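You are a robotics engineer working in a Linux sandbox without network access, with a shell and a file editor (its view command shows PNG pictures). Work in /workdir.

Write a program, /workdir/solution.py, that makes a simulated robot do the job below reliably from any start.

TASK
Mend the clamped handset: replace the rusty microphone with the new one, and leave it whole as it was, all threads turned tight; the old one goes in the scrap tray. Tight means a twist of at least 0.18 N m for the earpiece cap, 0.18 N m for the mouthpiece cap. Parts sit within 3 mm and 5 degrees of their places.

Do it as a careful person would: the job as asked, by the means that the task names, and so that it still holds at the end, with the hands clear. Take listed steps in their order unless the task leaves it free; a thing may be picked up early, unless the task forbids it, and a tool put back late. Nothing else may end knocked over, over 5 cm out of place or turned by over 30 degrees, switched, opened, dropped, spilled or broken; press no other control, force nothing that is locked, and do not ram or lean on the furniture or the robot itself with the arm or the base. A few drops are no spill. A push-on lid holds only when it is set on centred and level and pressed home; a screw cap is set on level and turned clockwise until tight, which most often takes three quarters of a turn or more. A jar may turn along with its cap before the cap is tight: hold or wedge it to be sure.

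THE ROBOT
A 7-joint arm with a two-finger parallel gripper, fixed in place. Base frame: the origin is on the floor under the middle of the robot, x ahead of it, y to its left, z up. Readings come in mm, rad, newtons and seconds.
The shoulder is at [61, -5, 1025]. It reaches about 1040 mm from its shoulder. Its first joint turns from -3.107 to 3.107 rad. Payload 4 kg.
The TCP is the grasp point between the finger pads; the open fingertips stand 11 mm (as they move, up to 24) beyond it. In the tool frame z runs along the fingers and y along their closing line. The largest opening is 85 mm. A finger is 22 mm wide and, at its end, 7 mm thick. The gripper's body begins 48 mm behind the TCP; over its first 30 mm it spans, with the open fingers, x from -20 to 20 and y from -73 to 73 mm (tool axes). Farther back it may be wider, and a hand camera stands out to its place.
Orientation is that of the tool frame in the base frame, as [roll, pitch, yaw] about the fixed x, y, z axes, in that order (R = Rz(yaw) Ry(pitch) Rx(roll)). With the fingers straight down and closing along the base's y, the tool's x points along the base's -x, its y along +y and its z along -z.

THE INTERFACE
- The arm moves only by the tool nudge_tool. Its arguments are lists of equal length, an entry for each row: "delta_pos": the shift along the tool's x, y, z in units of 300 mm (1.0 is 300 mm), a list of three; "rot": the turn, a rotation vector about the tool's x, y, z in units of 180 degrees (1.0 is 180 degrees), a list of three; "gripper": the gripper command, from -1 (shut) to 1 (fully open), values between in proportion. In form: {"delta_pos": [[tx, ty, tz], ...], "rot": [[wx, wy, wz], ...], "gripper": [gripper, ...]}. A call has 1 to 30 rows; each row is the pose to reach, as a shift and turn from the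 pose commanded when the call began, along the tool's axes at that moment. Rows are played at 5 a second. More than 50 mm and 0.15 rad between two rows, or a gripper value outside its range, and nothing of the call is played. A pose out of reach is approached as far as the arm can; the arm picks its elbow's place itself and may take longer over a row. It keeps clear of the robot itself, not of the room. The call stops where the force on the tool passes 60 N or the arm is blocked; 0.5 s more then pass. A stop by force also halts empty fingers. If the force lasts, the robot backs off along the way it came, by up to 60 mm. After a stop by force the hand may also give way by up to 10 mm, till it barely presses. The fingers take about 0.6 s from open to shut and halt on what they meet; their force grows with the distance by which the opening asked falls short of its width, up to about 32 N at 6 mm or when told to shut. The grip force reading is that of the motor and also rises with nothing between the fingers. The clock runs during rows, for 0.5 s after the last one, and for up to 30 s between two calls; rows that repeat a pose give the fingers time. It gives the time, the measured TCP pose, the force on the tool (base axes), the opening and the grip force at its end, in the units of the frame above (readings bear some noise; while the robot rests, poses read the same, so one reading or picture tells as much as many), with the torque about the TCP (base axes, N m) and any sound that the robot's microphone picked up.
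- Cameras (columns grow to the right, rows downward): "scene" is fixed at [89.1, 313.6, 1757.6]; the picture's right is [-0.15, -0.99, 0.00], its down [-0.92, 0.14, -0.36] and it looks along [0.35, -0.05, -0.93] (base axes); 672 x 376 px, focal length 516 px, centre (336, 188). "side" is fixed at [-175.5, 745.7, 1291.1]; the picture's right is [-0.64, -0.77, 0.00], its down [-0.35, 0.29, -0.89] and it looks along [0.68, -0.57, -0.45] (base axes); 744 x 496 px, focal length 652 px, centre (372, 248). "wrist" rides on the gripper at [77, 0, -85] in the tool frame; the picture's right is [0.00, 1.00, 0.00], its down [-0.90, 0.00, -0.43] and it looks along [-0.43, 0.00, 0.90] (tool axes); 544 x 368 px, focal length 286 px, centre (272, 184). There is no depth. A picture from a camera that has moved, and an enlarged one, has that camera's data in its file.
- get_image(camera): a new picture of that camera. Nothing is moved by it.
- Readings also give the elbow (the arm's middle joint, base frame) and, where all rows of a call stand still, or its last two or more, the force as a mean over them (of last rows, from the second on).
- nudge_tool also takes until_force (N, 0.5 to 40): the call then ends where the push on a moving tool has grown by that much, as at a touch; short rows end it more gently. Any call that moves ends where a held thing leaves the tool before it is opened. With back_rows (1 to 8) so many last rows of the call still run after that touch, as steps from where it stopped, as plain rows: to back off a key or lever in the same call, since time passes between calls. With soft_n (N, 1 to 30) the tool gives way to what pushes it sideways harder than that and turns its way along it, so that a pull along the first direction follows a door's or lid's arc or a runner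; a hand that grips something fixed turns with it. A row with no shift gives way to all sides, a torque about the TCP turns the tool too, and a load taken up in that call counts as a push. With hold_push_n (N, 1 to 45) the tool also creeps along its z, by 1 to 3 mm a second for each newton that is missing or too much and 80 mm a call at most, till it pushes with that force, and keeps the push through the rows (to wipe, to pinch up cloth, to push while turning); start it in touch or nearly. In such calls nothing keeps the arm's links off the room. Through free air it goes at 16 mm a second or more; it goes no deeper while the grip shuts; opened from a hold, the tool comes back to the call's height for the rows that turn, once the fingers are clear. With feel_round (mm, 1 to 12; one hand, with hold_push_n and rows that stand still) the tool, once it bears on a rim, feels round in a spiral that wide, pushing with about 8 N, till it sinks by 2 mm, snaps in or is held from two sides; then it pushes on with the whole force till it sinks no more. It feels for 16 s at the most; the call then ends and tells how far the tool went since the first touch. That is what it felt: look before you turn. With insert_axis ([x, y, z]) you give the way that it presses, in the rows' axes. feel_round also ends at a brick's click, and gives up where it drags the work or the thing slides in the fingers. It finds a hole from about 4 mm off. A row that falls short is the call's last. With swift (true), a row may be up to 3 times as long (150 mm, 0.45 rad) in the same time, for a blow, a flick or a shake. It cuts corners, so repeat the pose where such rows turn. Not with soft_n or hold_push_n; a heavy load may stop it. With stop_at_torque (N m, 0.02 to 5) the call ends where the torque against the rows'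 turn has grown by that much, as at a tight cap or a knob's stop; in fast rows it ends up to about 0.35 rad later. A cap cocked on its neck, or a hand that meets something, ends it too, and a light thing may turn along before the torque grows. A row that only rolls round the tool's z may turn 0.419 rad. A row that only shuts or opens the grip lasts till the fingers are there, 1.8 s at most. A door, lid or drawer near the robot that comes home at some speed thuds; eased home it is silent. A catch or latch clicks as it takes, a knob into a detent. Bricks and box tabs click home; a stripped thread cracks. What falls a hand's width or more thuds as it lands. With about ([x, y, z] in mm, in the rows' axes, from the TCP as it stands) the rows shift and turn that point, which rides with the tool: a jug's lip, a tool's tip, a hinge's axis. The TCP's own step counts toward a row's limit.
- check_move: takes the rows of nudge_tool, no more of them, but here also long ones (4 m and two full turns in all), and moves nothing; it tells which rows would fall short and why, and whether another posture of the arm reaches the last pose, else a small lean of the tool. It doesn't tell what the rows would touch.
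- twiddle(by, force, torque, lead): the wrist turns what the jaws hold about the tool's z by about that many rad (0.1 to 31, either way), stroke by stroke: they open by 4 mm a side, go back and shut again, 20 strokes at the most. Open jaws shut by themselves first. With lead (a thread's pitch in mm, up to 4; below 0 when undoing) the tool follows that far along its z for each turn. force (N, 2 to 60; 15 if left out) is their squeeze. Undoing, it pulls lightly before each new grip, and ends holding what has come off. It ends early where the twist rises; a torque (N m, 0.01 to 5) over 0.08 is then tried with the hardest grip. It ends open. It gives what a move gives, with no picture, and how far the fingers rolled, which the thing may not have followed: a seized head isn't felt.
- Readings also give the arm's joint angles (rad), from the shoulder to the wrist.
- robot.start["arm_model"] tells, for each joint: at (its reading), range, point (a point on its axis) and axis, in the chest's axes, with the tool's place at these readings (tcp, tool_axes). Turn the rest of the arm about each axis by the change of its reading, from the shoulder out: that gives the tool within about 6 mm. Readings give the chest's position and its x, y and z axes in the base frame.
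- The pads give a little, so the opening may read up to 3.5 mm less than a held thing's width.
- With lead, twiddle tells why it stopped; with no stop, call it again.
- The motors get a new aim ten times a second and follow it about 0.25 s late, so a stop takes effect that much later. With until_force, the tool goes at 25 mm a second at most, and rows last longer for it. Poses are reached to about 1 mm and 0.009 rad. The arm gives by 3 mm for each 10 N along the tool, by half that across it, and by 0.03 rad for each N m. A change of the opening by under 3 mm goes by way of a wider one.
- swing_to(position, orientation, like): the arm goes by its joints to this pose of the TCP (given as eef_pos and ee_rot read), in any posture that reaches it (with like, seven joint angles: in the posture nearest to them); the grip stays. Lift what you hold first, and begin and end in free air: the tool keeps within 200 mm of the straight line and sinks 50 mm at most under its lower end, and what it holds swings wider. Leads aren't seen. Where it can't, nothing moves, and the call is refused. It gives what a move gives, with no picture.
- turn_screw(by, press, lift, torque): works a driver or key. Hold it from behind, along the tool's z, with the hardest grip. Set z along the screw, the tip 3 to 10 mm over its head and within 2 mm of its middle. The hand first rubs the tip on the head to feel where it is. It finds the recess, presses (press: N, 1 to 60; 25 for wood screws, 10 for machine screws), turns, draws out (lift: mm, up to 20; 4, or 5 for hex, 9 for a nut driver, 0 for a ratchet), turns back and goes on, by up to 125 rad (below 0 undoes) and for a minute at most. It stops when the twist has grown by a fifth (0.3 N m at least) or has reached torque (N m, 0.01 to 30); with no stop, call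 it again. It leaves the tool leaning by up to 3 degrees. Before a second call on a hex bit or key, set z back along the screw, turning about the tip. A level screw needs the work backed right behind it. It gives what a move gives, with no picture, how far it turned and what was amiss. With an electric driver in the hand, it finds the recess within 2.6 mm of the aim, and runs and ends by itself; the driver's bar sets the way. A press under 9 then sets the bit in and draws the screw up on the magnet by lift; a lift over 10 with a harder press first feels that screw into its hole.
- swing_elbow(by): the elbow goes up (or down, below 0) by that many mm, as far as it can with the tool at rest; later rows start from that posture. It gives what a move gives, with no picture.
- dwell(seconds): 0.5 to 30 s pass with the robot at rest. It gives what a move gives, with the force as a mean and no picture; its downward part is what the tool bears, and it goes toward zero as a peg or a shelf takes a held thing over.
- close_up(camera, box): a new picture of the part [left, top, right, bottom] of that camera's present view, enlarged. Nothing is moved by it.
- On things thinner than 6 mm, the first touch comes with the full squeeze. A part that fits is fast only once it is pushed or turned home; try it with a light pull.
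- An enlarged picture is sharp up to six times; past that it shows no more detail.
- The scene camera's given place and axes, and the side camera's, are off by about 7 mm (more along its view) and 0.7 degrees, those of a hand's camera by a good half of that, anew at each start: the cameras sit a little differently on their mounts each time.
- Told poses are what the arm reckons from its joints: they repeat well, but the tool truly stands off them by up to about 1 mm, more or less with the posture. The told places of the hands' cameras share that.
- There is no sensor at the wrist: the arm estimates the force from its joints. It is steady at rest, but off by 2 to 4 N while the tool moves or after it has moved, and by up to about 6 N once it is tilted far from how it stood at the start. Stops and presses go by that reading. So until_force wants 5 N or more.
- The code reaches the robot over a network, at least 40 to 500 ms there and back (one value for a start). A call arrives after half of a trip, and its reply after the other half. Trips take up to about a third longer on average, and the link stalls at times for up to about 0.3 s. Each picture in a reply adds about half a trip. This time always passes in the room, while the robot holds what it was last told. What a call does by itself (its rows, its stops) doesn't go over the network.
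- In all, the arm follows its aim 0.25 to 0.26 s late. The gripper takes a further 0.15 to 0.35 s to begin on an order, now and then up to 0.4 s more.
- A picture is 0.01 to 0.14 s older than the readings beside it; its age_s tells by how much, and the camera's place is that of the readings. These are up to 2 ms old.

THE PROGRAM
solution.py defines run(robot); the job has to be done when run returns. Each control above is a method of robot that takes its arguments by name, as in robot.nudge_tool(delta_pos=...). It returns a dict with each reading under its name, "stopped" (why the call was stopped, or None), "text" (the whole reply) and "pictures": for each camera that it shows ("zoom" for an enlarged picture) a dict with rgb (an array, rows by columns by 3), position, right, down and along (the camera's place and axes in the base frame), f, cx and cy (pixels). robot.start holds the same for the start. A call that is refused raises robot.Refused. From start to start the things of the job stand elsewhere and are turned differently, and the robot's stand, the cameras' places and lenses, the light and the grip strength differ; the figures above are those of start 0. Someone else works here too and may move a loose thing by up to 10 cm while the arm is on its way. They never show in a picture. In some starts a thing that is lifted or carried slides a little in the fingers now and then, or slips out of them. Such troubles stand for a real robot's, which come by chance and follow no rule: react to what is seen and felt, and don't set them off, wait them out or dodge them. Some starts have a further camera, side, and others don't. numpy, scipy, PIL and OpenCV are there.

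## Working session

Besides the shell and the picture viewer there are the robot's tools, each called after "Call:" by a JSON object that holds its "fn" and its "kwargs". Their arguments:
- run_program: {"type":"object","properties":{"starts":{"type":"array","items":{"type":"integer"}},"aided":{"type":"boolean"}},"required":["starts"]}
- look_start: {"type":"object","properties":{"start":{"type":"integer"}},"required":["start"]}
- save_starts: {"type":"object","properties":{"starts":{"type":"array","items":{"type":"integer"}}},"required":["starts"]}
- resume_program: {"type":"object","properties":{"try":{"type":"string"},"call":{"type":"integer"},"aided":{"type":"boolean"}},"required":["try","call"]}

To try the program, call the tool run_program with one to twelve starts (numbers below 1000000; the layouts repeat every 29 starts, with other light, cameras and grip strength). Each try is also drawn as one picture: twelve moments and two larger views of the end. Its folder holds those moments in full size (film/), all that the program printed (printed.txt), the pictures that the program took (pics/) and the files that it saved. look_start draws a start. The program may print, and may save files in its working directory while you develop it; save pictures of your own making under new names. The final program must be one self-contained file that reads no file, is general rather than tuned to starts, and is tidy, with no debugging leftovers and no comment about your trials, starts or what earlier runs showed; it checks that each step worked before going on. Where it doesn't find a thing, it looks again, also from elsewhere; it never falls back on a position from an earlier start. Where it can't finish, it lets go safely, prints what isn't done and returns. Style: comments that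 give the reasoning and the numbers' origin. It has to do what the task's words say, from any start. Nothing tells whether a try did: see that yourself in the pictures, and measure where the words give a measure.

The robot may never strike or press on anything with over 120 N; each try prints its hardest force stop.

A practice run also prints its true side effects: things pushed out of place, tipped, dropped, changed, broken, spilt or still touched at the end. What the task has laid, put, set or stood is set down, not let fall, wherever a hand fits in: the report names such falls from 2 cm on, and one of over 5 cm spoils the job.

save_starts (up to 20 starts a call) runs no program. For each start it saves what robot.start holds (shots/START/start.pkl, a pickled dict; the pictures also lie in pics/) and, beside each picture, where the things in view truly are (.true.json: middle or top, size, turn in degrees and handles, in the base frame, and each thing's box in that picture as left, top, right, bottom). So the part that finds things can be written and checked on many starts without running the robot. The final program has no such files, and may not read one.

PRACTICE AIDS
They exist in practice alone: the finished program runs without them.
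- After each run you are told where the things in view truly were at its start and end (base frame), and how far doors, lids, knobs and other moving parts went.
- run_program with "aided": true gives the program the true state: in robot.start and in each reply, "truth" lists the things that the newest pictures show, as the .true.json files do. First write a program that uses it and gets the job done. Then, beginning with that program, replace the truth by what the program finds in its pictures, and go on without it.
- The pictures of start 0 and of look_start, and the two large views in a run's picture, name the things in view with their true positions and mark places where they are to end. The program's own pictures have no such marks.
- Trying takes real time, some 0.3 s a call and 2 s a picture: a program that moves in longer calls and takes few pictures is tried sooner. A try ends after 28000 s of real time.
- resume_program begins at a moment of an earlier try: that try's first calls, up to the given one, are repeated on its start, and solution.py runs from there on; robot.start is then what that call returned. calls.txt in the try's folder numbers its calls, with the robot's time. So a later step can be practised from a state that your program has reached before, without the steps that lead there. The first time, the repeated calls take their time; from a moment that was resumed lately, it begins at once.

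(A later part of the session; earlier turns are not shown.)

Call:
{"fn": "run_program", "kwargs": {"starts": [13,24,26,27,28,2,7,9], "aided": true}}

```text
start 13: the program ran to its end; ended at 592 s after 429 calls; force stops 0; side effects: none; picture: runs/020_start13/film.png
truly, at the start (base frame, mm): new microphone middle [407.0, 340.0, 749.0], turned 59.0 degrees; earpiece cap middle [477.0, 484.0, 802.0], turned -45.0 degrees; mouthpiece cap middle [583.0, 378.0, 803.0], turned -45.0 degrees; scrap tray top [313.0, 513.0, 744.0], turned 173.0 degrees; scrap tray middle [313.0, 513.0, 755.0], turned -7.0 degrees; blue lead middle [158.0, 639.0, 742.0]
truly, at the end (base frame, mm): new microphone middle [583.0, 378.0, 802.0], turned 124.0 degrees; earpiece cap middle [477.0, 484.0, 802.0], turned -45.0 degrees; mouthpiece cap middle [364.0, 356.0, 766.0], turned 138.0 degrees; rusty microphone middle [311.0, 512.0, 753.0], turned -45.0 degrees; scrap tray top [313.0, 514.0, 744.0], turned 173.0 degrees; scrap tray middle [313.0, 514.0, 755.0], turned -7.0 degrees; blue lead middle [158.0, 639.0, 742.0]; blue plug middle [260.0, 701.0, 744.0], turned -45.0 degrees; handset leaflet middle [672.0, 657.0, 873.0], turned -47.0 degrees
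truly, parts that move: television power button slides from 0 (shut) to 2 (open) mm: -0 at the start, -0 to -0 on the way, -0 at the end
LAID new microphone upside down [517.27 204.   739.61]
test; looking for it
Stopped: the arm was stopped on its way: out of reach. Not done: screw the mouthpiece cap on tight; make sure that the earpiece cap is tight
t=591.8 calls=429 overlook=9 find_tray=1 search:new=2 parking_spot=2 locate:mouthpiece=4 pick_up:mouthpiece=3 lower=9 locate:rusty=2 find_rust=2 pick_up:rusty=1 locate:new=4 pick_up:new=3 turning_spot:new=2 quarter_turn:new=4 examine:new=1 search:mouthpiece=1 turning_spot:mouthpiece=1 quarter_turn:mouthpiece=1

start 24: the program ran to its end; ended at 560 s after 346 calls; force stops 0; side effects: none; picture: runs/020_start24/film.png
truly, at the start (base frame, mm): new microphone middle [627.0, 232.0, 749.0], turned 134.0 degrees; earpiece cap middle [407.0, 414.0, 802.0], turned -45.0 degrees; mouthpiece cap middle [513.0, 308.0, 803.0], turned -45.0 degrees; scrap tray top [326.0, 267.0, 744.0], turned 84.0 degrees; scrap tray middle [326.0, 267.0, 755.0], turned -96.0 degrees; handset leaflet middle [587.0, 527.0, 873.0], turned -38.0 degrees
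truly, at the end (base frame, mm): new microphone middle [512.0, 308.0, 802.0], turned 160.0 degrees; earpiece cap middle [407.0, 414.0, 802.0], turned -48.0 degrees; mouthpiece cap middle [513.0, 308.0, 803.0], turned -32.0 degrees; rusty microphone middle [327.0, 268.0, 753.0], turned -45.0 degrees; scrap tray top [326.0, 267.0, 744.0], turned 84.0 degrees; handset leaflet middle [587.0, 527.0, 873.0], turned -38.0 degrees; scrap tray middle [326.0, 267.0, 755.0], turned -96.0 degrees; pocket router middle [272.0, 703.0, 768.0], turned -45.0 degrees; blue plug middle [189.0, 631.0, 744.0], turned -45.0 degrees; television power button middle [654.0, 725.0, 1060.0], slid to -0.0 (shut 0.0, open 2.0); blue lead middle [87.0, 568.0, 742.0]; blue plug middle [150.0, 670.0, 744.0], turned -45.0 degrees
truly, parts that move: television power button slides from 0 (shut) to 2 (open) mm: -0 at the start, -0 to -0 on the way, -0 at the end
the new microphone slipped out of the fingers; looking for it
the mouthpiece cap slipped out of the fingers; looking for it
t=560.0 calls=346 overlook=9 find_tray=1 search:new=2 parking_spot=2 locate:mouthpiece=9 pick_up:mouthpiece=4 lower=5 locate:rusty=2 find_rust=2 pick_up:rusty=1 locate:new=3 pick_up:new=2 turning_spot:new=1 search:mouthpiece=2 turning_spot:mouthpiece=2 examine:mouthpiece=1 quarter_turn:mouthpiece=2 tighten:mouthpiece=1 tighten:earpiece=1 locate:earpiece=2

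start 26: the program ran to its end; ended at 975 s after 628 calls; force stops 0; side effects: none; picture: runs/020_start26/film.png
truly, at the start (base frame, mm): new microphone middle [612.0, 102.0, 749.0], turned 27.0 degrees; earpiece cap middle [477.0, 343.0, 802.0], turned -45.0 degrees; mouthpiece cap middle [583.0, 237.0, 803.0], turned -45.0 degrees; scrap tray top [414.0, 196.0, 744.0], turned 168.0 degrees; scrap tray middle [414.0, 196.0, 755.0], turned -12.0 degrees
truly, at the end (base frame, mm): new microphone middle [583.0, 237.0, 802.0], turned -28.0 degrees; earpiece cap middle [477.0, 343.0, 802.0], turned -50.0 degrees; mouthpiece cap middle [583.0, 237.0, 803.0], turned -39.0 degrees; rusty microphone middle [416.0, 196.0, 753.0], turned -45.0 degrees; scrap tray top [415.0, 196.0, 744.0], turned 168.0 degrees; scrap tray middle [415.0, 196.0, 755.0], turned -12.0 degrees; handset leaflet middle [733.0, 504.0, 873.0], turned -34.0 degrees; pocket router middle [342.0, 632.0, 768.0], turned -45.0 degrees; blue plug middle [260.0, 560.0, 744.0], turned -45.0 degrees; television power button middle [725.0, 654.0, 1060.0], slid to -0.0 (shut 0.0, open 2.0); blue lead middle [158.0, 497.0, 742.0]; blue plug middle [220.0, 599.0, 744.0], turned -45.0 degrees
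truly, parts that move: television power button slides from 0 (shut) to 2 (open) mm: -0 at the start, -0 to -0 on the way, -0 at the end
LAID new microphone upside down [609.35 361.16 739.78]
test; looking for it
LAID mouthpiece cap upside down [513.35 139.16 739.78]
test; looking for it
t=975.0 calls=628 overlook=16 find_tray=1 search:new=2 parking_spot=2 locate:mouthpiece=9 pick_up:mouthpiece=4 lower=10 locate:rusty=2 find_rust=2 pick_up:rusty=1 locate:new=4 pick_up:new=3 turning_spot:new=2 quarter_turn:new=4 examine:new=1 turning_spot:mouthpiece=2 quarter_turn:mouthpiece=4 search:mouthpiece=1 examine:mouthpiece=1 tighten:mouthpiece=1 tighten:earpiece=1 locate:earpiece=2

start 27: the program ran to its end; ended at 693 s after 399 calls; force stops 0; side effects: none; picture: runs/020_start27/film.png
truly, at the start (base frame, mm): new microphone middle [387.0, 280.0, 749.0], turned -78.0 degrees; earpiece cap middle [477.0, 414.0, 802.0], turned -45.0 degrees; mouthpiece cap middle [583.0, 308.0, 803.0], turned -45.0 degrees; scrap tray top [304.0, 410.0, 744.0], turned 129.0 degrees; scrap tray middle [304.0, 410.0, 755.0], turned -51.0 degrees; blue lead middle [158.0, 568.0, 742.0]; blue plug middle [260.0, 631.0, 744.0], turned -45.0 degrees
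truly, at the end (base frame, mm): new microphone middle [583.0, 308.0, 802.0], turned -160.0 degrees; earpiece cap middle [477.0, 414.0, 802.0], turned -50.0 degrees; mouthpiece cap middle [583.0, 308.0, 803.0], turned -56.0 degrees; rusty microphone middle [306.0, 410.0, 753.0], turned -45.0 degrees; scrap tray top [304.0, 410.0, 744.0], turned 129.0 degrees; scrap tray middle [304.0, 410.0, 755.0], turned -51.0 degrees; handset leaflet middle [759.0, 579.0, 873.0], turned -42.0 degrees; pocket router middle [342.0, 703.0, 768.0], turned -45.0 degrees; blue plug middle [260.0, 631.0, 744.0], turned -45.0 degrees; blue lead middle [158.0, 568.0, 742.0]; blue plug middle [220.0, 670.0, 744.0], turned -45.0 degrees
truly, parts that move: television power button slides from 0 (shut) to 2 (open) mm: -0 at the start, -0 to -0 on the way, -0 at the end
the new microphone slipped out of the fingers; looking for it
LAID mouthpiece cap side [577.17 184.99 740.64]
test; looking for it
t=692.7 calls=399 overlook=12 find_tray=1 search:new=1 parking_spot=2 locate:mouthpiece=9 pick_up:mouthpiece=4 lower=8 locate:rusty=2 find_rust=2 pick_up:rusty=1 locate:new=3 pick_up:new=2 turning_spot:new=1 quarter_turn:new=1 turning_spot:mouthpiece=2 quarter_turn:mouthpiece=4 search:mouthpiece=1 examine:mouthpiece=1 tighten:mouthpiece=1 tighten:earpiece=1 locate:earpiece=2

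start 28: the program ran to its end; ended at 927 s after 658 calls; force stops 0; side effects: none; picture: runs/020_start28/film.png
truly, at the start (base frame, mm): new microphone middle [494.0, 249.0, 749.0], turned -35.0 degrees; earpiece cap middle [477.0, 414.0, 802.0], turned -45.0 degrees; mouthpiece cap middle [583.0, 308.0, 803.0], turned -45.0 degrees; scrap tray top [348.0, 466.0, 744.0], turned 166.0 degrees; scrap tray middle [348.0, 466.0, 755.0], turned -14.0 degrees; blue lead middle [158.0, 568.0, 742.0]; blue plug middle [260.0, 631.0, 744.0], turned -45.0 degrees
truly, at the end (base frame, mm): new microphone middle [583.0, 307.0, 802.0], turned -105.0 degrees; earpiece cap middle [477.0, 414.0, 802.0], turned -48.0 degrees; mouthpiece cap middle [583.0, 308.0, 803.0], turned -17.0 degrees; rusty microphone middle [349.0, 468.0, 753.0], turned -44.0 degrees; scrap tray top [348.0, 466.0, 744.0], turned 166.0 degrees; scrap tray middle [348.0, 466.0, 755.0], turned -14.0 degrees; handset leaflet middle [658.0, 563.0, 873.0], turned -49.0 degrees; pocket router middle [342.0, 703.0, 768.0], turned -45.0 degrees; blue plug middle [260.0, 631.0, 744.0], turned -45.0 degrees; television power button middle [725.0, 725.0, 1060.0], slid to -0.0 (shut 0.0, open 2.0); blue lead middle [158.0, 568.0, 742.0]; blue plug middle [220.0, 670.0, 744.0], turned -45.0 degrees
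truly, parts that move: television power button slides from 0 (shut) to 2 (open) mm: -0 at the start, -0 to -0 on the way, -0 at the end
LAID new microphone upside down [548.59 479.49 739.4 ]
test; looking for it
LAID mouthpiece cap side [638.59 227.49 739.4 ]
test; looking for it
t=927.0 calls=658 overlook=22 find_tray=1 search:new=3 parking_spot=2 locate:mouthpiece=9 pick_up:mouthpiece=4 lower=10 locate:rusty=3 find_rust=3 pick_up:rusty=2 locate:new=5 pick_up:new=4 turning_spot:new=2 quarter_turn:new=4 examine:new=1 turning_spot:mouthpiece=2 quarter_turn:mouthpiece=4 search:mouthpiece=1 examine:mouthpiece=1 tighten:mouthpiece=1 tighten:earpiece=1 locate:earpiece=2

start 2: the program ran to its end; ended at 1034 s after 778 calls; force stops 0; side effects: none; picture: runs/020_start2/film.png
truly, at the start (base frame, mm): new microphone middle [506.0, 419.0, 749.0], turned -170.0 degrees; earpiece cap middle [407.0, 414.0, 802.0], turned -45.0 degrees; mouthpiece cap middle [513.0, 308.0, 803.0], turned -45.0 degrees; scrap tray top [417.0, 196.0, 744.0], turned 111.0 degrees; scrap tray middle [417.0, 196.0, 755.0], turned -69.0 degrees; blue lead middle [87.0, 568.0, 742.0]; blue plug middle [189.0, 631.0, 744.0], turned -45.0 degrees; pocket router middle [272.0, 703.0, 768.0], turned -45.0 degrees; handset leaflet middle [595.0, 539.0, 873.0], turned -42.0 degrees; blue plug middle [150.0, 670.0, 744.0], turned -45.0 degrees
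truly, at the end (base frame, mm): new microphone middle [513.0, 308.0, 802.0], turned 71.0 degrees; earpiece cap middle [407.0, 414.0, 802.0], turned -49.0 degrees; mouthpiece cap middle [513.0, 308.0, 803.0], turned 108.0 degrees; rusty microphone middle [416.0, 195.0, 753.0], turned -45.0 degrees; scrap tray top [417.0, 196.0, 744.0], turned 111.0 degrees; handset leaflet middle [595.0, 539.0, 873.0], turned -42.0 degrees; scrap tray middle [417.0, 196.0, 755.0], turned -69.0 degrees; pocket router middle [272.0, 703.0, 768.0], turned -45.0 degrees; blue plug middle [189.0, 631.0, 744.0], turned -45.0 degrees; blue lead middle [87.0, 568.0, 742.0]; blue plug middle [150.0, 670.0, 744.0], turned -45.0 degrees
LAID new microphone side [660.24 227.23 740.81]
test; looking for it
LAID mouthpiece cap side [618.24 269.23 740.81]
test; looking for it
t=1033.5 calls=778 overlook=23 find_tray=1 search:new=2 parking_spot=2 locate:mouthpiece=10 pick_up:mouthpiece=5 lower=11 locate:rusty=2 find_rust=2 pick_up:rusty=1 locate:new=4 pick_up:new=3 turning_spot:new=2 quarter_turn:new=4 examine:new=1 turning_spot:mouthpiece=3 quarter_turn:mouthpiece=5 search:mouthpiece=2 examine:mouthpiece=3 tighten:mouthpiece=1 tighten:earpiece=1 locate:earpiece=2

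start 7: the program ran to its end; ended at 1093 s after 901 calls; force stops 0; side effects: none; picture: runs/020_start7/film.png
truly, at the start (base frame, mm): new microphone middle [435.0, 106.0, 749.0], turned 169.0 degrees; earpiece cap middle [371.0, 449.0, 802.0], turned -45.0 degrees; mouthpiece cap middle [477.0, 343.0, 803.0], turned -45.0 degrees; scrap tray top [287.0, 309.0, 744.0], turned 180.0 degrees; scrap tray middle [287.0, 309.0, 755.0], turned 0.0 degrees; handset leaflet middle [507.0, 599.0, 873.0], turned -32.0 degrees
truly, at the end (base frame, mm): new microphone middle [478.0, 343.0, 802.0], turned 170.0 degrees; earpiece cap middle [371.0, 449.0, 802.0], turned -54.0 degrees; mouthpiece cap middle [477.0, 343.0, 803.0], turned -135.0 degrees; rusty microphone middle [286.0, 309.0, 753.0], turned -45.0 degrees; scrap tray top [287.0, 309.0, 744.0], turned 180.0 degrees; handset leaflet middle [507.0, 599.0, 873.0], turned -32.0 degrees; scrap tray middle [287.0, 309.0, 755.0], turned 0.0 degrees; pocket router middle [236.0, 738.0, 768.0], turned -45.0 degrees; blue plug middle [154.0, 666.0, 744.0], turned -45.0 degrees; television power button middle [619.0, 761.0, 1060.0], slid to -0.0 (shut 0.0, open 2.0); blue lead middle [52.0, 603.0, 742.0]; blue plug middle [114.0, 706.0, 744.0], turned -45.0 degrees
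truly, parts that move: television power button slides from 0 (shut) to 2 (open) mm: -0 at the start, -0 to -0 on the way, -0 at the end
LAID new microphone upside down [517.08 202.98 739.6 ]
test; looking for it
LAID mouthpiece cap upside down [585.08 294.98 739.6 ]
test; looking for it
the mouthpiece cap slipped out of the fingers; looking for it
t=1092.9 calls=901 overlook=30 find_tray=1 search:new=3 parking_spot=2 locate:mouthpiece=10 pick_up:mouthpiece=5 lower=10 locate:rusty=2 find_rust=2 pick_up:rusty=1 locate:new=5 pick_up:new=4 turning_spot:new=2 quarter_turn:new=4 examine:new=3 turning_spot:mouthpiece=3 quarter_turn:mouthpiece=4 search:mouthpiece=2 examine:mouthpiece=3 tighten:mouthpiece=1 tighten:earpiece=1 locate:earpiece=2

start 9: the program ran to its end; ended at 1012 s after 667 calls; force stops 0; side effects: none; picture: runs/020_start9/film.png
truly, at the start (base frame, mm): new microphone middle [335.0, 156.0, 749.0], turned 22.0 degrees; earpiece cap middle [407.0, 343.0, 802.0], turned -45.0 degrees; mouthpiece cap middle [513.0, 237.0, 803.0], turned -45.0 degrees; scrap tray top [227.0, 334.0, 744.0], turned 131.0 degrees; scrap tray middle [227.0, 334.0, 755.0], turned -49.0 degrees; handset leaflet middle [603.0, 488.0, 873.0], turned -53.0 degrees; blue plug middle [189.0, 560.0, 744.0], turned -45.0 degrees
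truly, at the end (base frame, mm): new microphone middle [513.0, 237.0, 802.0], turned 173.0 degrees; earpiece cap middle [407.0, 343.0, 802.0], turned -49.0 degrees; mouthpiece cap middle [513.0, 237.0, 803.0], turned 111.0 degrees; rusty microphone middle [227.0, 334.0, 753.0], turned -43.0 degrees; scrap tray top [227.0, 334.0, 744.0], turned 131.0 degrees; handset leaflet middle [603.0, 488.0, 873.0], turned -53.0 degrees; scrap tray middle [227.0, 334.0, 755.0], turned -49.0 degrees; pocket router middle [272.0, 632.0, 768.0], turned -45.0 degrees; blue plug middle [189.0, 560.0, 744.0], turned -45.0 degrees; television power button middle [655.0, 654.0, 1060.0], slid to -0.0 (shut 0.0, open 2.0); blue lead middle [87.0, 497.0, 742.0]; blue plug middle [150.0, 599.0, 744.0], turned -45.0 degrees
truly, parts that move: television power button slides from 0 (shut) to 2 (open) mm: -0 at the start, -0 to -0 on the way, -0 at the end
LAID new microphone upside down [362.47 208.85 740.2 ]
test; looking for it
the new microphone slipped out of the fingers; looking for it
the mouthpiece cap slipped out of the fingers; looking for it
t=1012.2 calls=667 overlook=17 find_tray=1 search:new=2 parking_spot=2 locate:mouthpiece=9 pick_up:mouthpiece=4 lower=10 locate:rusty=2 find_rust=2 pick_up:rusty=1 locate:new=5 pick_up:new=4 turning_spot:new=3 quarter_turn:new=5 examine:new=3 turning_spot:mouthpiece=2 quarter_turn:mouthpiece=4 search:mouthpiece=1 examine:mouthpiece=1 tighten:mouthpiece=1 tighten:earpiece=1 locate:earpiece=2
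```

```bash
cd /workdir; tail -42 runs/020_start13/log.txt | cut -c1-220
```

```text
      TRUE mouthpiece cap [368.0, 361.0, 766.0] 77.0 90
   #409 nudge t556.8 p[356.5, 355.7, 819.5] y-0.222 w65.9 g0.1 Fz1.4 Tz0.02 j7 -1.782   
      TRUE mouthpiece cap [368.0, 361.0, 766.0] 78.0 90
  < quarter_turn:mouthpiece True
   #410 nudge t559.7 p[367.4, 353.7, 822.3] y-0.213 w74.0 g0.0 Fz-0.1 Tz0.0 j7 -0.848   
   #411 nudge t563.2 p[367.6, 353.1, 767.3] y-0.213 w74.0 g0.0 Fz0.6 Tz0.16 j7 -0.819 {'until_force': 6.0}  
   #412 nudge t564.4 p[367.8, 353.7, 765.4] y-0.213 w74.0 g0.0 Fz0.9 Tz0.18 j7 -0.819   
   #413 nudge t565.5 p[368.0, 354.0, 766.2] y-0.213 w74.0 g0.0 Fz1.7 Tz0.15 j7 -0.819   
   #414 nudge t566.6 p[366.7, 353.9, 765.1] y-0.213 w74.0 g0.1 Fz1.2 Tz0.18 j7 -0.819   
   #415 nudge t567.8 p[366.9, 353.7, 766.6] y-0.213 w74.0 g0.0 Fz1.4 Tz0.12 j7 -0.82   
   #416 nudge t570.0 p[366.9, 353.9, 766.7] y-0.213 w51.6 g37.5 Fz1.4 Tz0.1 j7 -0.82   
      TRUE mouthpiece cap [367.0, 354.0, 766.0] 90.0 92
   #417 nudge t573.6 p[725.9, 383.1, 867.2] y0.56 w51.6 g37.8 Fz0.9 Tz-0.03 j7 0.059   
      TRUE mouthpiece cap [726.0, 383.0, 867.0] -177.0 103
  > lower
   #418 close_up {'camera': 'wrist', 'box': [173, 169, 371, 368]}
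      TRUE mouthpiece cap [725.0, 382.0, 867.0] -177.0 103
      read mouthpiece cap [726.12 383.24 867.47] -> None
   #419 nudge t575.8 p[723.5, 381.7, 843.7] y0.557 w51.6 g38.0 Fz0.7 Tz0.03 j7 0.04   {'out of reach, approached as far as the arm can': 'row 2 (row 2: joint 4 at its end (1 is at the shoulder); short by 22.0 mm and 0.07
      TEXT out of reach, approached as far as the arm can: row 2 (row 2: joint 4 at its end (1 is at the shoulder); short by 22.0 mm and 0.07 rad)
      TRUE mouthpiece cap [723.0, 381.0, 843.0] 174.0 99
Stopped: the arm was stopped on its way: out of reach. Not done: screw the mouthpiece cap on tight; make sure that the earpiece cap is tight
   #420 nudge t579.1 p[366.3, 353.6, 867.0] y0.84 w51.6 g37.5 Fz0.6 Tz0.11 j7 0.131   
      TRUE mouthpiece cap [366.0, 353.0, 867.0] 152.0 92
  > lower
   #421 close_up {'camera': 'wrist', 'box': [173, 169, 371, 368]}
      read mouthpiece cap [366.5  353.82 867.21] -> None
   #422 nudge t581.0 p[366.6, 353.7, 792.6] y0.839 w51.6 g37.4 Fz1.0 Tz-0.01 j7 0.168   
      TRUE mouthpiece cap [366.0, 353.0, 792.0] 151.0 92
   #423 close_up {'camera': 'wrist', 'box': [173, 169, 371, 368]}
      read mouthpiece cap [366.8  353.92 792.81] -> None
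   #424 nudge t584.8 p[366.3, 354.4, 766.5] y0.839 w51.6 g37.6 Fz-0.5 Tz0.15 j7 0.175 {'until_force': 6.0} stopped in row 13: the force on the tool changed by as much as was asked; the commanded po 
      TRUE mouthpiece cap [366.0, 354.0, 766.0] 148.0 91
   #425 nudge t586.2 p[366.3, 354.2, 766.5] y0.839 w51.6 g38.2 Fz1.3 Tz0.06 j7 0.173 {'until_force': 6.0} stopped in row 3: the force on the tool changed by as much as was asked; the commanded pos 
   #426 close_up {'camera': 'wrist', 'box': [173, 169, 371, 368]}
      read mouthpiece cap [366.5  354.42 766.71] -> None
  < lower -0.5530736820493303
   #427 nudge t588.3 p[366.3, 354.4, 766.5] y0.839 w66.4 g0.0 Fz1.0 Tz0.0 j7 0.173   
      TRUE mouthpiece cap [364.0, 356.0, 766.0] 138.0 90
   #428 nudge t589.9 p[366.4, 354.3, 801.1] y0.839 w66.4 g0.1 Fz0.1 Tz-0.15 j7 0.155   
   #429 nudge t591.8 p[365.7, 354.1, 970.1] y0.839 w66.4 g0.0 Fz0.6 Tz0.01 j7 0.084   
t=591.8 calls=429 overlook=9 find_tray=1 search:new=2 parking_spot=2 locate:mouthpiece=4 pick_up:mouthpiece=3 lower=9 locate:rusty=2 find_rust=2 pick_up:rusty=1 locate:new=4 pick_up:new=3 turning_spot:new=2 quarter_turn:
```

```bash
cd /workdir && for s in 24 27 7 9; do echo == $s; grep -B14 -A3 "slipped out" runs/020_start$s/log.txt | cut -c1-190; done
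```

```text
== 24
  > pick_up:new
   #89 nudge t178.3 p[626.1, 230.5, 791.2] y-1.216 w58.4 g0.1 Fz-0.2 Tz0.13 j7 -1.429   
   #90 close_up {'camera': 'wrist', 'box': [206, 161, 330, 285]}
      read new microphone [627.14 231.27 759.13] -> (array([626.7 , 231.06, 758.84]), array([ 0.01, -0.08]), 14.5, 19)
   #91 nudge t180.3 p[626.1, 230.6, 772.1] y-1.216 w58.4 g0.1 Fz-1.1 Tz0.13 j7 -1.424 {'until_force': 6.0}  
   #92 nudge t181.4 p[626.0, 230.6, 770.2] y-1.217 w58.4 g0.1 Fz0.0 Tz0.07 j7 -1.424   
   #93 nudge t182.4 p[626.2, 230.6, 770.5] y-1.217 w58.4 g0.1 Fz0.2 Tz0.13 j7 -1.424   
   #94 nudge t183.5 p[626.8, 231.2, 770.4] y-1.217 w58.4 g0.1 Fz-0.4 Tz0.06 j7 -1.426   
   #95 nudge t185.9 p[627.1, 230.4, 770.7] y-1.217 w35.7 g27.6 Fz0.2 Tz0.1 j7 -1.424   
  < pick_up:new True
  > turning_spot:new
  < turning_spot:new (array([184.71, 499.29, 740.48]), np.float64(-0.7690651820592036))
   #96 nudge t188.1 p[529.1, 291.6, 867.8] y-1.114 w0.0 g20.7 Fz-0.9 Tz0.07 j7 -1.501  stopped in row 8: the held thing left the tool; the commanded pose is now the measured one 
      TRUE new microphone [510.0, 154.0, 749.0] 145.0 0
the new microphone slipped out of the fingers; looking for it
   #97 nudge t189.4 p[532.0, 287.9, 867.3] y-1.122 w0.0 g20.5 Fz1.3 Tz0.11 j7 -1.511   
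   #98 nudge t191.4 p[532.0, 288.0, 867.4] y-1.122 w85.3 g0.1 Fz1.5 Tz0.07 j7 -1.511   
  > locate:new
--
  > pick_up:mouthpiece
   #149 nudge t239.3 p[444.2, 230.0, 799.0] y0.279 w74.3 g0.1 Fz-0.2 Tz0.07 j7 -0.309   
   #150 close_up {'camera': 'wrist', 'box': [191, 146, 349, 305]}
      read mouthpiece cap [443.66 230.14 768.42] -> (array([443.83, 230.48, 768.06]), array([ 0.11, -0.06]), 19.1, 37)
   #151 nudge t241.9 p[444.0, 229.6, 768.8] y0.279 w74.3 g0.1 Fz0.4 Tz0.19 j7 -0.312 {'until_force': 6.0}  
   #152 nudge t243.0 p[444.0, 229.6, 766.7] y0.279 w74.3 g0.1 Fz0.3 Tz0.18 j7 -0.312   
   #153 nudge t244.1 p[444.1, 230.5, 766.6] y0.279 w74.3 g0.1 Fz-0.2 Tz0.19 j7 -0.314   
   #154 nudge t246.2 p[444.1, 230.4, 766.8] y0.279 w52.5 g27.5 Fz0.1 Tz0.17 j7 -0.314   
  < pick_up:mouthpiece True
  > turning_spot:mouthpiece
  < turning_spot:mouthpiece (array([184.71, 499.29, 740.48]), np.float64(-0.7690651820592036))
   #155 nudge t250.7 p[185.2, 499.2, 865.8] y-0.768 w0.0 g14.6 Fz1.2 Tz0.22 j7 -1.967  stopped in row 14: the held thing left the tool; the commanded pose is now the measured on {'heard': 't
      TEXT heard: thud
      TRUE mouthpiece cap [185.0, 400.0, 754.0] 66.0 180
the mouthpiece cap slipped out of the fingers; looking for it
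   #156 nudge t251.9 p[184.9, 499.3, 867.8] y-0.768 w0.0 g15.3 Fz0.6 Tz0.17 j7 -1.967   
   #157 nudge t254.0 p[184.8, 499.3, 867.7] y-0.768 w85.3 g0.1 Fz0.8 Tz0.25 j7 -1.967   
  > locate:mouthpiece
== 27
   #95 nudge t202.6 p[550.7, 99.0, 771.5] y-2.129 w35.6 g21.9 Fz1.7 Tz-0.07 j7 -1.878 {'until_force': 6.0} stopped in row 3: the force on the tool changed by as much as was asked; the comman
   #96 close_up {'camera': 'wrist', 'box': [200, 178, 342, 321]}
      read new microphone [551.47  98.73 759.47] -> (array([551.23,  99.22, 758.88]), array([-0.19, -0.02]), 14.0, 18)
  < lower 0.24338690826289167
   #97 nudge t204.7 p[550.8, 99.0, 771.5] y-2.129 w50.8 g0.1 Fz1.3 Tz-0.06 j7 -1.878   
   #98 nudge t206.0 p[550.5, 99.1, 794.3] y-2.129 w50.8 g0.0 Fz-0.3 Tz-0.02 j7 -1.899   
  > quarter_turn:new
   #99 nudge t212.7 p[551.4, 99.2, 867.1] y1.009 w58.8 g0.0 Fz0.3 Tz-0.09 j7 0.7   
   #100 nudge t213.6 p[551.1, 99.1, 867.5] y1.007 w58.8 g0.0 Fz0.1 Tz-0.1 j7 0.698   
   #101 nudge t215.5 p[557.6, 108.6, 813.3] y1.002 w58.8 g0.0 Fz0.1 Tz0.04 j7 0.515   
   #102 nudge t218.6 p[557.3, 108.8, 765.3] y1.004 w58.4 g0.1 Fz0.7 Tz-0.06 j7 0.49 {'until_force': 6.0}  
   #103 nudge t220.5 p[557.4, 108.9, 765.8] y1.002 w35.6 g21.9 Fz1.1 Tz-0.03 j7 0.49   
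   #104 nudge t222.6 p[557.4, 109.0, 813.0] y1.004 w0.0 g17.7 Fz0.8 Tz0.04 j7 0.515  stopped in row 4: the held thing left the tool; the commanded pose is now the measured one 
      TRUE new microphone [549.0, 104.0, 749.0] -177.0 0
the new microphone slipped out of the fingers; looking for it
   #105 nudge t224.7 p[557.3, 108.9, 867.8] y1.007 w0.0 g18.0 Fz0.5 Tz0.02 j7 0.684   
   #106 nudge t226.8 p[557.3, 109.0, 867.7] y1.003 w85.2 g0.0 Fz0.5 Tz-0.05 j7 0.681   
  > locate:new
== 7
   #695 get_image {'camera': 'wrist'}
  > pick_up:mouthpiece
   #696 nudge t761.7 p[584.1, 294.0, 797.2] y0.239 w74.1 g0.2 Fz0.0 Tz0.05 j7 0.106   
   #697 nudge t764.0 p[584.2, 294.1, 767.5] y0.239 w74.1 g0.0 Fz0.6 Tz0.03 j7 0.117 {'until_force': 6.0}  
   #698 nudge t765.0 p[583.9, 294.1, 765.4] y0.24 w74.1 g0.0 Fz0.8 Tz-0.05 j7 0.119   
   #699 nudge t766.1 p[584.9, 294.2, 766.3] y0.24 w74.1 g0.1 Fz0.8 Tz0.01 j7 0.117   
   #700 nudge t768.3 p[584.7, 294.2, 766.1] y0.24 w51.1 g30.5 Fz0.6 Tz0.0 j7 0.117   
      TRUE mouthpiece cap [585.0, 294.0, 754.0] 93.0 179
  < pick_up:mouthpiece True
  > turning_spot:mouthpiece
  < turning_spot:mouthpiece (array([445.08, 126.98, 739.6 ]), np.float64(1.6705094131215725))
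   #701 nudge t773.0 p[445.7, 126.0, 866.2] y1.67 w0.0 g22.1 Fz-0.3 Tz-0.13 j7 1.566  stopped in row 15: the held thing left the tool; the commanded pose is now the measured on {'heard': 'th
      TEXT heard: thud
      TRUE mouthpiece cap [378.0, 125.0, 754.0] 174.0 180
the mouthpiece cap slipped out of the fingers; looking for it
   #702 nudge t774.3 p[445.6, 126.2, 867.3] y1.67 w0.0 g22.4 Fz-0.2 Tz0.09 j7 1.564   
   #703 nudge t776.4 p[445.6, 126.2, 867.4] y1.67 w85.2 g0.2 Fz-0.1 Tz0.02 j7 1.564   
  > locate:mouthpiece
== 9
   #309 close_up {'camera': 'wrist', 'box': [201, 178, 344, 321]}
      read new microphone [343.86 124.67 758.1 ] -> None
  < lower -0.09830887439011349
   #310 nudge t413.9 p[343.9, 124.8, 769.9] y-1.401 w50.4 g0.0 Fz-1.1 Tz0.06 j7 -1.562   
   #311 nudge t415.3 p[344.2, 124.3, 793.1] y-1.401 w50.4 g0.1 Fz-2.4 Tz-0.01 j7 -1.58   
  > quarter_turn:new
   #312 nudge t422.0 p[345.2, 124.5, 866.6] y1.742 w58.3 g0.1 Fz-1.7 Tz0.13 j7 1.227   
   #313 nudge t423.0 p[345.0, 125.1, 867.3] y1.742 w58.3 g0.0 Fz-0.8 Tz0.14 j7 1.225   
   #314 nudge t424.9 p[343.2, 136.6, 813.5] y1.74 w58.3 g0.1 Fz-0.2 Tz-0.04 j7 0.508   
   #315 nudge t428.1 p[343.3, 135.6, 765.9] y1.742 w58.3 g0.0 Fz0.0 Tz0.16 j7 0.449 {'until_force': 6.0}  
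   #316 nudge t429.8 p[343.2, 135.5, 765.1] y1.74 w35.6 g28.6 Fz-1.8 Tz0.13 j7 0.447   
      TRUE new microphone [345.0, 125.0, 749.0] 145.0 180
   #317 nudge t432.3 p[343.0, 136.1, 812.8] y1.74 w0.0 g23.6 Fz-1.6 Tz0.07 j7 0.501  stopped in row 4: the held thing left the tool; the commanded pose is now the measured one 
      TRUE new microphone [357.0, 109.0, 749.0] 142.0 180
the new microphone slipped out of the fingers; looking for it
   #318 nudge t434.4 p[343.1, 136.0, 867.7] y1.742 w0.0 g23.5 Fz-1.1 Tz0.06 j7 1.203   
   #319 nudge t436.6 p[343.1, 136.1, 867.5] y1.742 w85.1 g0.1 Fz-1.1 Tz0.03 j7 1.203   
  > locate:new
--
   #437 nudge t644.3 p[362.7, 122.2, 761.3] y1.733 w52.4 g28.8 Fz0.6 Tz0.67 j7 1.663 {'until_force': 6.0} stopped in row 3: the force on the tool changed by as much as was asked; the command
   #438 nudge t646.1 p[362.7, 122.2, 761.3] y1.733 w66.4 g0.0 Fz0.1 Tz0.7 j7 1.663   
      TRUE mouthpiece cap [361.0, 133.0, 754.0] 68.0 180
   #439 nudge t647.9 p[362.0, 121.5, 819.8] y1.733 w66.4 g0.0 Fz-1.8 Tz0.72 j7 1.613   
  < quarter_turn:mouthpiece True
   #440 nudge t650.9 p[360.0, 132.6, 798.4] y1.744 w74.3 g0.1 Fz-0.8 Tz0.14 j7 0.648   
   #441 nudge t653.2 p[360.1, 132.3, 768.2] y1.744 w74.3 g0.1 Fz0.7 Tz0.16 j7 0.567 {'until_force': 6.0}  
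   #442 nudge t654.4 p[360.4, 132.3, 766.1] y1.744 w74.3 g0.0 Fz-1.0 Tz0.11 j7 0.56   
   #443 nudge t655.5 p[360.1, 133.1, 766.4] y1.744 w74.3 g0.2 Fz-1.5 Tz0.13 j7 0.559   
   #444 nudge t657.8 p[360.1, 133.1, 766.4] y1.744 w52.4 g29.2 Fz-0.4 Tz0.16 j7 0.559   
      TRUE mouthpiece cap [360.0, 133.0, 754.0] 68.0 179
   #445 nudge t660.9 p[386.2, 231.3, 867.0] y0.846 w0.0 g15.9 Fz-1.5 Tz0.17 j7 -0.089  stopped in row 12: the held thing left the tool; the commanded pose is now the measured on {'heard': 't
      TEXT heard: thud
      TRUE mouthpiece cap [365.0, 174.0, 754.0] 24.0 180
the mouthpiece cap slipped out of the fingers; looking for it
   #446 nudge t662.3 p[386.4, 230.8, 867.1] y0.848 w0.0 g15.9 Fz-1.4 Tz0.13 j7 -0.087   
   #447 nudge t664.4 p[386.4, 230.8, 867.0] y0.848 w85.1 g0.0 Fz-1.1 Tz0.13 j7 -0.087   
  > locate:mouthpiece
```

```bash
cd /workdir && echo == 28; grep -E "TRUE (rusty|scrap)|^  [<>] (pick_up|locate):rusty|find_rust|lower" runs/020_start28/log.txt | head -34 | cut -c1-150; for s in 2 7 9; do echo == $s; awk '/LAID/{f=1} f' runs/020_start$s/log.txt | grep -E "LAID|outline|^  < (search|examine|pick_up|locate|quarter)|Done|slipped" | cut -c1-150; done
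```

```text
== 28
      TRUE scrap tray [348.0, 466.0, 755.0] -14.0 0
      TRUE rusty microphone [583.0, 308.0, 802.0] -45.0 0
  > lower
  < lower 0.4996016793678564
  > locate:rusty
  > find_rust
  < find_rust (array([661.31,  94.43, 757.4 ]), array([0., 0., 1.]))
  < locate:rusty (array([661.31,  94.43, 757.4 ]), array([0., 0., 1.]))
  > pick_up:rusty
  < pick_up:rusty False
  > locate:rusty
  > find_rust
  < find_rust (array([582.59, 307.49, 810.4 ]), array([0., 0., 1.]))
  < locate:rusty (array([582.59, 307.49, 810.4 ]), array([0., 0., 1.]))
  > pick_up:rusty
      TRUE rusty microphone [583.0, 308.0, 818.0] -45.0 0
  < pick_up:rusty True
      TRUE rusty microphone [340.0, 430.0, 847.0] -44.0 0
      TRUE rusty microphone [348.0, 467.0, 846.0] -44.0 0
  > lower
      TRUE rusty microphone [348.0, 467.0, 784.0] -44.0 1
      TRUE rusty microphone [349.0, 468.0, 753.0] -44.0 1
      TRUE rusty microphone [349.0, 467.0, 753.0] -44.0 0
  < lower 0.3008994340696063
      TRUE rusty microphone [349.0, 468.0, 753.0] -44.0 0
  > locate:rusty
  > find_rust
  < find_rust (array([350.16, 465.02, 761.4 ]), array([0., 0., 1.]))
  < locate:rusty (array([350.16, 465.02, 761.4 ]), array([0., 0., 1.]))
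  > lower
  < lower 0.34685602402009863
  > lower
  < lower -0.00028864449848242657
  > lower
== 2
LAID new microphone side [660.24 227.23 740.81]
      outline flat 0.35 side 0.44
  < search:new (array([659.5 , 227.1 , 758.81]), array([-0.34,  0.94,  0.  ]))
      outline flat 0.44 side 0.45
  < examine:new (array([661.5 , 227.1 , 758.81]), array([-0.34,  0.94,  0.  ]))
  < locate:new (array([661.5 , 227.1 , 758.81]), array([-0.34,  0.94,  0.  ]))
  < pick_up:new True
  < quarter_turn:new True
  < quarter_turn:new True
  < quarter_turn:new True
  < locate:new (array([186.17, 482.43, 758.97]), array([0.  , 0.01, 1.  ]))
  < pick_up:new True
  < locate:new (array([512.73, 307.24, 812.12]), array([0., 0., 1.]))
Done: seat the new microphone
  < locate:mouthpiece (array([328.36, 308.82, 768.59]), array([0., 0., 1.]))
  < pick_up:mouthpiece True
  < quarter_turn:mouthpiece True
LAID mouthpiece cap side [618.24 269.23 740.81]
      outline flat 0.36 side 0.55
  < search:mouthpiece (array([619.4 , 265.9 , 768.01]), array([1., 0., 0.]))
      outline flat 0.33 side 0.46
  < examine:mouthpiece (array([619.4 , 265.9 , 768.01]), array([-0.98,  0.17,  0.  ]))
  < locate:mouthpiece (array([619.4 , 265.9 , 768.01]), array([-0.98,  0.17,  0.  ]))
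  < pick_up:mouthpiece True
  < quarter_turn:mouthpiece False
      outline flat 0.24 side 0.29
  < examine:mouthpiece None
      outline flat 0.28 side 0.51
  < search:mouthpiece (array([195.18, 377.29, 768.01]), array([0.64, 0.77, 0.  ]))
      outline flat 0.29 side 0.41
  < examine:mouthpiece (array([195.18, 377.29, 768.01]), array([0.64, 0.77, 0.  ]))
  < locate:mouthpiece (array([195.18, 377.29, 768.01]), array([0.64, 0.77, 0.  ]))
  < pick_up:mouthpiece True
  < quarter_turn:mouthpiece True
  < quarter_turn:mouthpiece True
  < quarter_turn:mouthpiece True
  < locate:mouthpiece (array([282.16, 450.52, 768.64]), array([0., 0., 1.]))
  < pick_up:mouthpiece True
  < locate:mouthpiece (array([512.15, 307.35, 824.36]), array([ 0., -0.,  1.]))
  < locate:mouthpiece (array([512.35, 307.29, 824.07]), array([ 0., -0.,  1.]))
  < locate:mouthpiece (array([511.99, 307.  , 817.86]), array([-0.,  0.,  1.]))
  < locate:mouthpiece (array([512.03, 307.37, 817.93]), array([0., 0., 1.]))
Done: screw the mouthpiece cap on tight
  < locate:earpiece (array([405.97, 413.29, 814.72]), array([0., 0., 1.]))
  < locate:earpiece (array([405.97, 413.16, 814.5 ]), array([0., 0., 1.]))
Done: make sure that the earpiece cap is tight
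== 7
LAID new microphone upside down [517.08 202.98 739.6 ]
      outline flat 0.70 side 0.26
  < search:new (array([515.3, 202.1, 757.6]), array([-0., -0., -1.]))
      outline flat 0.69 side 0.24
  < examine:new (array([513.3, 202.1, 757.6]), array([-0., -0., -1.]))
  < locate:new (array([513.3, 202.1, 757.6]), array([-0., -0., -1.]))
  < pick_up:new False
      outline flat 0.20 side 0.15
  < examine:new None
      outline flat 0.74 side 0.31
  < search:new (array([449.3, 150.1, 757.6]), array([-0., -0., -1.]))
      outline flat 0.68 side 0.24
  < examine:new (array([447.3, 150.1, 757.6]), array([-0., -0., -1.]))
  < locate:new (array([447.3, 150.1, 757.6]), array([-0., -0., -1.]))
  < pick_up:new True
  < quarter_turn:new True
  < quarter_turn:new True
  < locate:new (array([158.  , 517.96, 758.04]), array([ 0., -0.,  1.]))
  < pick_up:new True
  < locate:new (array([477.35, 342.97, 810.67]), array([ 0., -0.,  1.]))
Done: seat the new microphone
  < locate:mouthpiece (array([419.19, 223.42, 767.14]), array([0., 0., 1.]))
  < pick_up:mouthpiece True
  < quarter_turn:mouthpiece True
  < quarter_turn:mouthpiece True
LAID mouthpiece cap upside down [585.08 294.98 739.6 ]
      outline flat 0.77 side 0.35
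  < search:mouthpiece (array([586.8, 298.4, 766.8]), array([-0., -0., -1.]))
      outline flat 0.74 side 0.30
  < examine:mouthpiece (array([584.8, 294.4, 766.8]), array([-0., -0., -1.]))
  < locate:mouthpiece (array([584.8, 294.4, 766.8]), array([-0., -0., -1.]))
  < pick_up:mouthpiece True
the mouthpiece cap slipped out of the fingers; looking for it
      outline flat 0.25 side 0.14
  < examine:mouthpiece None
      outline flat 0.91 side 0.35
  < search:mouthpiece (array([377.7, 124. , 766.8]), array([-0., -0., -1.]))
      outline flat 0.75 side 0.34
  < examine:mouthpiece (array([379.7, 124. , 766.8]), array([-0., -0., -1.]))
  < locate:mouthpiece (array([379.7, 124. , 766.8]), array([-0., -0., -1.]))
  < pick_up:mouthpiece True
  < quarter_turn:mouthpiece True
  < quarter_turn:mouthpiece True
  < locate:mouthpiece (array([132.06, 438.52, 767.95]), array([-0.,  0.,  1.]))
  < pick_up:mouthpiece True
  < locate:mouthpiece (array([477.46, 342.88, 823.29]), array([0., 0., 1.]))
  < locate:mouthpiece (array([477.41, 342.88, 823.33]), array([0., 0., 1.]))
  < locate:mouthpiece (array([477.  , 342.91, 816.79]), array([0., 0., 1.]))
  < locate:mouthpiece (array([476.97, 343.06, 817.  ]), array([0., 0., 1.]))
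Done: screw the mouthpiece cap on tight
  < locate:earpiece (array([371.  , 449.47, 813.41]), array([0., 0., 1.]))
  < locate:earpiece (array([371.03, 449.19, 813.52]), array([0., 0., 1.]))
Done: make sure that the earpiece cap is tight
== 9
LAID new microphone upside down [362.47 208.85 740.2 ]
      outline flat 0.69 side 0.28
  < search:new (array([363.3, 210.1, 758.2]), array([-0., -0., -1.]))
      outline flat 0.65 side 0.22
  < examine:new (array([363.3, 208.1, 758.2]), array([-0., -0., -1.]))
  < locate:new (array([363.3, 208.1, 758.2]), array([-0., -0., -1.]))
  < pick_up:new True
the new microphone slipped out of the fingers; looking for it
      outline flat 0.55 side 0.22
  < examine:new (array([357. , 110.1, 758.2]), array([-0., -0., -1.]))
      outline flat 0.62 side 0.20
  < examine:new (array([357. , 110.1, 758.2]), array([-0., -0., -1.]))
  < locate:new (array([357. , 110.1, 758.2]), array([-0., -0., -1.]))
  < pick_up:new True
  < quarter_turn:new True
  < quarter_turn:new True
  < locate:new (array([528.95,  43.76, 758.55]), array([ 0., -0.,  1.]))
  < pick_up:new True
  < locate:new (array([512.56, 237.43, 811.85]), array([ 0., -0.,  1.]))
Done: seat the new microphone
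  < locate:mouthpiece (array([452.47, 116.87, 767.99]), array([ 0., -0.,  1.]))
  < pick_up:mouthpiece True
  < quarter_turn:mouthpiece True
  < quarter_turn:mouthpiece True
the mouthpiece cap slipped out of the fingers; looking for it
      outline flat 0.84 side 0.32
  < search:mouthpiece (array([364.2, 171.3, 767.4]), array([-0., -0., -1.]))
      outline flat 0.71 side 0.30
  < examine:mouthpiece (array([364.2, 173.3, 767.4]), array([-0., -0., -1.]))
  < locate:mouthpiece (array([364.2, 173.3, 767.4]), array([-0., -0., -1.]))
  < pick_up:mouthpiece True
  < quarter_turn:mouthpiece True
  < quarter_turn:mouthpiece True
  < locate:mouthpiece (array([456.2 ,  44.67, 767.98]), array([0., 0., 1.]))
  < pick_up:mouthpiece True
  < locate:mouthpiece (array([512.52, 236.68, 823.45]), array([0., 0., 1.]))
  < locate:mouthpiece (array([512.45, 236.68, 823.45]), array([0., 0., 1.]))
  < locate:mouthpiece (array([512.62, 236.87, 817.38]), array([0., 0., 1.]))
  < locate:mouthpiece (array([512.39, 236.8 , 817.52]), array([0., 0., 1.]))
Done: screw the mouthpiece cap on tight
  < locate:earpiece (array([406.42, 342.89, 814.28]), array([0., 0., 1.]))
  < locate:earpiece (array([406.3 , 342.75, 814.15]), array([0., 0., 1.]))
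Done: make sure that the earpiece cap is tight
```

```bash
cd /workdir && grep -n -A12 -m1 "> locate:rusty" runs/020_start28/log.txt | cut -c1-160; ls runs/020_start28/pics | head -60 | tr '\n' ' '; cat tools/rust.py | head -40
```

```text
96:  > locate:rusty
97-   #51 nudge t130.9 p[583.2, 307.6, 866.6] y-3.126 w66.5 g0.0 Fz-0.4 Tz0.05 j7 2.346   
98-  > find_rust
99-   #52 get_image {'camera': 'wrist'}
100-  < find_rust (array([661.31,  94.43, 757.4 ]), array([0., 0., 1.]))
101-  < locate:rusty (array([661.31,  94.43, 757.4 ]), array([0., 0., 1.]))
102-   #53 get_image {'camera': 'wrist'}
103-   #54 get_image {'camera': 'wrist'}
104-  > pick_up:rusty
105-   #55 nudge t134.9 p[660.6, 93.8, 789.2] y2.995 w58.4 g0.1 Fz-0.4 Tz0.11 j7 2.532   
106-   #56 nudge t136.6 p[660.1, 94.4, 771.9] y2.997 w58.4 g0.1 Fz-0.4 Tz0.07 j7 2.524 {'until_force': 6.0}  
107-   #57 nudge t137.7 p[660.5, 94.3, 770.3] y2.997 w58.4 g0.0 Fz-0.9 Tz0.12 j7 2.524   
108-   #58 nudge t138.7 p[661.4, 94.3, 770.0] y2.995 w58.4 g0.1 Fz0.9 Tz0.06 j7 2.525   
000_scene.json 000_scene.png 000_side.json 000_side.png 000_wrist.json 000_wrist.png 001_wrist.json 001_wrist.png 002_scene.json 002_scene.png 003_zoom.json 003_zoom.png 005_zoom.json 005_zoom.png 007_zoom.json 007_zoom.png 010_zoom.json 010_zoom.png 012_zoom.json 012_zoom.png 015_zoom.json 015_zoom.png 019_zoom.json 019_zoom.png 021_zoom.json 021_zoom.png 024_wrist.json 024_wrist.png 025_wrist.json 025_wrist.png 026_zoom.json 026_zoom.png 028_wrist.json 028_wrist.png 029_wrist.json 029_wrist.png 030_wrist.json 030_wrist.png 031_zoom.json 031_zoom.png 034_zoom.json 034_zoom.png 036_zoom.json 036_zoom.png 047_wrist.json 047_wrist.png 048_zoom.json 048_zoom.png 051_zoom.json 051_zoom.png 055_zoom.json 055_zoom.png 059_zoom.json 059_zoom.png 062_wrist.json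 062_wrist.png 063_wrist.json 063_wrist.png 064_wrist.json 064_wrist.png """rust candidates in all logged wrist pictures of the given runs"""
import sys, glob, json, numpy as np
from PIL import Image
exec(open('/workdir/src/a_head.py').read()+open('/workdir/src/b_vision.py').read())
np.set_printoptions(precision=0, suppress=True)
for run in sys.argv[1:]:
    print(run)
    for f in sorted(glob.glob(run+'/pics/*_wrist.png')):
        d=json.load(open(f[:-4]+'.json')); d['rgb']=np.array(Image.open(f).convert('RGB'))
        v=View.of(d)
        pl=Plan(v, flat(v.origin)+749*UP, 300)
        enclosed = cv2.morphologyEx(pl.tray_colour().astype(np.uint8), cv2.MORPH_CLOSE, pl.disc(26), borderValue=0)
        rust = pl.rust_colour() | (pl.seen & (enclosed > 0) & (pl.red < 0.3))
        sc=pl.disc_mean(rust, 18) - pl.disc_mean(rust, 32)
        c=pl.peaks(sc,0.25,40,5)
        print('  ',f[-13:-10], v.origin, [(tuple(int(x) for x in p[:2]), round(float(pl.at(sc,p)),2)) for p in c])
```

View /workdir/runs/020_start28/pics/062_wrist.png

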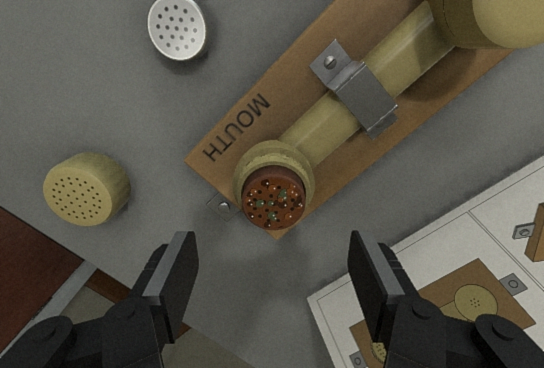

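```bash
cd /workdir && python3 tools/rust.py runs/020_start28 runs/019_start28 | head -40
```

```text
runs/020_start28
   000 [ 222.  350. 1145.] []
   001 [ 222.  350. 1145.] []
   024 [ 651.  342. 1164.] []
   025 [ 651.  342. 1164.] []
   028 [ 513.  362. 1164.] [((331, 660), 0.42)]
   029 [ 514.  362. 1164.] [((329, 660), 0.27)]
   030 [ 514.  362. 1164.] [((331, 660), 0.34)]
   047 [527. 180. 952.] [((605, 342), 0.5), ((753, 86), 0.38), ((697, 16), 0.33), ((623, -60), 0.33), ((783, 114), 0.31)]
   062 [507. 306. 952.] [((711, 155), 0.5), ((743, 55), 0.34), ((657, 91), 0.34), ((603, 309), 0.32)]
   063 [507. 306. 952.] [((713, 153), 0.49), ((655, 89), 0.34), ((747, 53), 0.34), ((603, 309), 0.32)]
   064 [507. 306. 952.] [((711, 155), 0.5), ((743, 55), 0.35), ((655, 89), 0.33), ((603, 309), 0.32)]
   073 [586. 105. 952.] [((790, 23), 0.38), ((818, 55), 0.36), ((672, -114), 0.33), ((740, -44), 0.3), ((802, -194), 0.28)]
   076 [ 739.  105. 1163.] [((554, 334), 0.43)]
   078 [ 610.   87. 1164.] [((573, 336), 0.43)]
   080 [ 607.  364. 1164.] []
   083 [ 681. -181. 1163.] [((773, 119), 0.42)]
   085 [ 809.  113. 1178.] [((982, -126), 0.36), ((546, 331), 0.35), ((900, 255), 0.32), ((924, -186), 0.29), ((938, 213), 0.29)]
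   087 [ 441.  601. 1167.] []
   088 [ 441.  601. 1166.] []
   098 [360. 504. 953.] [((324, 380), 0.31), ((292, 330), 0.26)]
   107 [286. 513. 951.] [((354, 462), 0.64)]
   108 [286. 513. 951.] [((354, 463), 0.64)]
   111 [459. 317. 952.] [((580, 17), 0.35), ((656, 93), 0.34), ((610, 45), 0.33)]
   174 [522. 398. 952.] [((339, 471), 0.55)]
   201 [ 575.  518. 1172.] [((341, 460), 0.6), ((355, 674), 0.27)]
   220 [ 486.  439. 1164.] [((340, 465), 0.63), ((332, 657), 0.31)]
   238 [ 314.  671. 1168.] [((347, 458), 0.63)]
   254 [ 703.  244. 1163.] []
   273 [ 604.  543. 1181.] [((342, 460), 0.59)]
   292 [  31.  763. 1180.] []
   310 [ 775.  -52. 1169.] [((809, 216), 0.35), ((837, 186), 0.33), ((837, -349), 0.27)]
   330 [623. 466. 951.] [((343, 466), 0.31)]
   332 [577. 409. 951.] [((333, 471), 0.57)]
   335 [507. 416. 951.] []
   336 [507. 415. 952.] []
   383 [463. 204. 952.] []
   392 [431. 174. 952.] [((346, 474), 0.52)]
   396 [451.  91. 952.] []
   418 [589.  90. 951.] [((723, 149), 0.31), ((769, 107), 0.3)]
```

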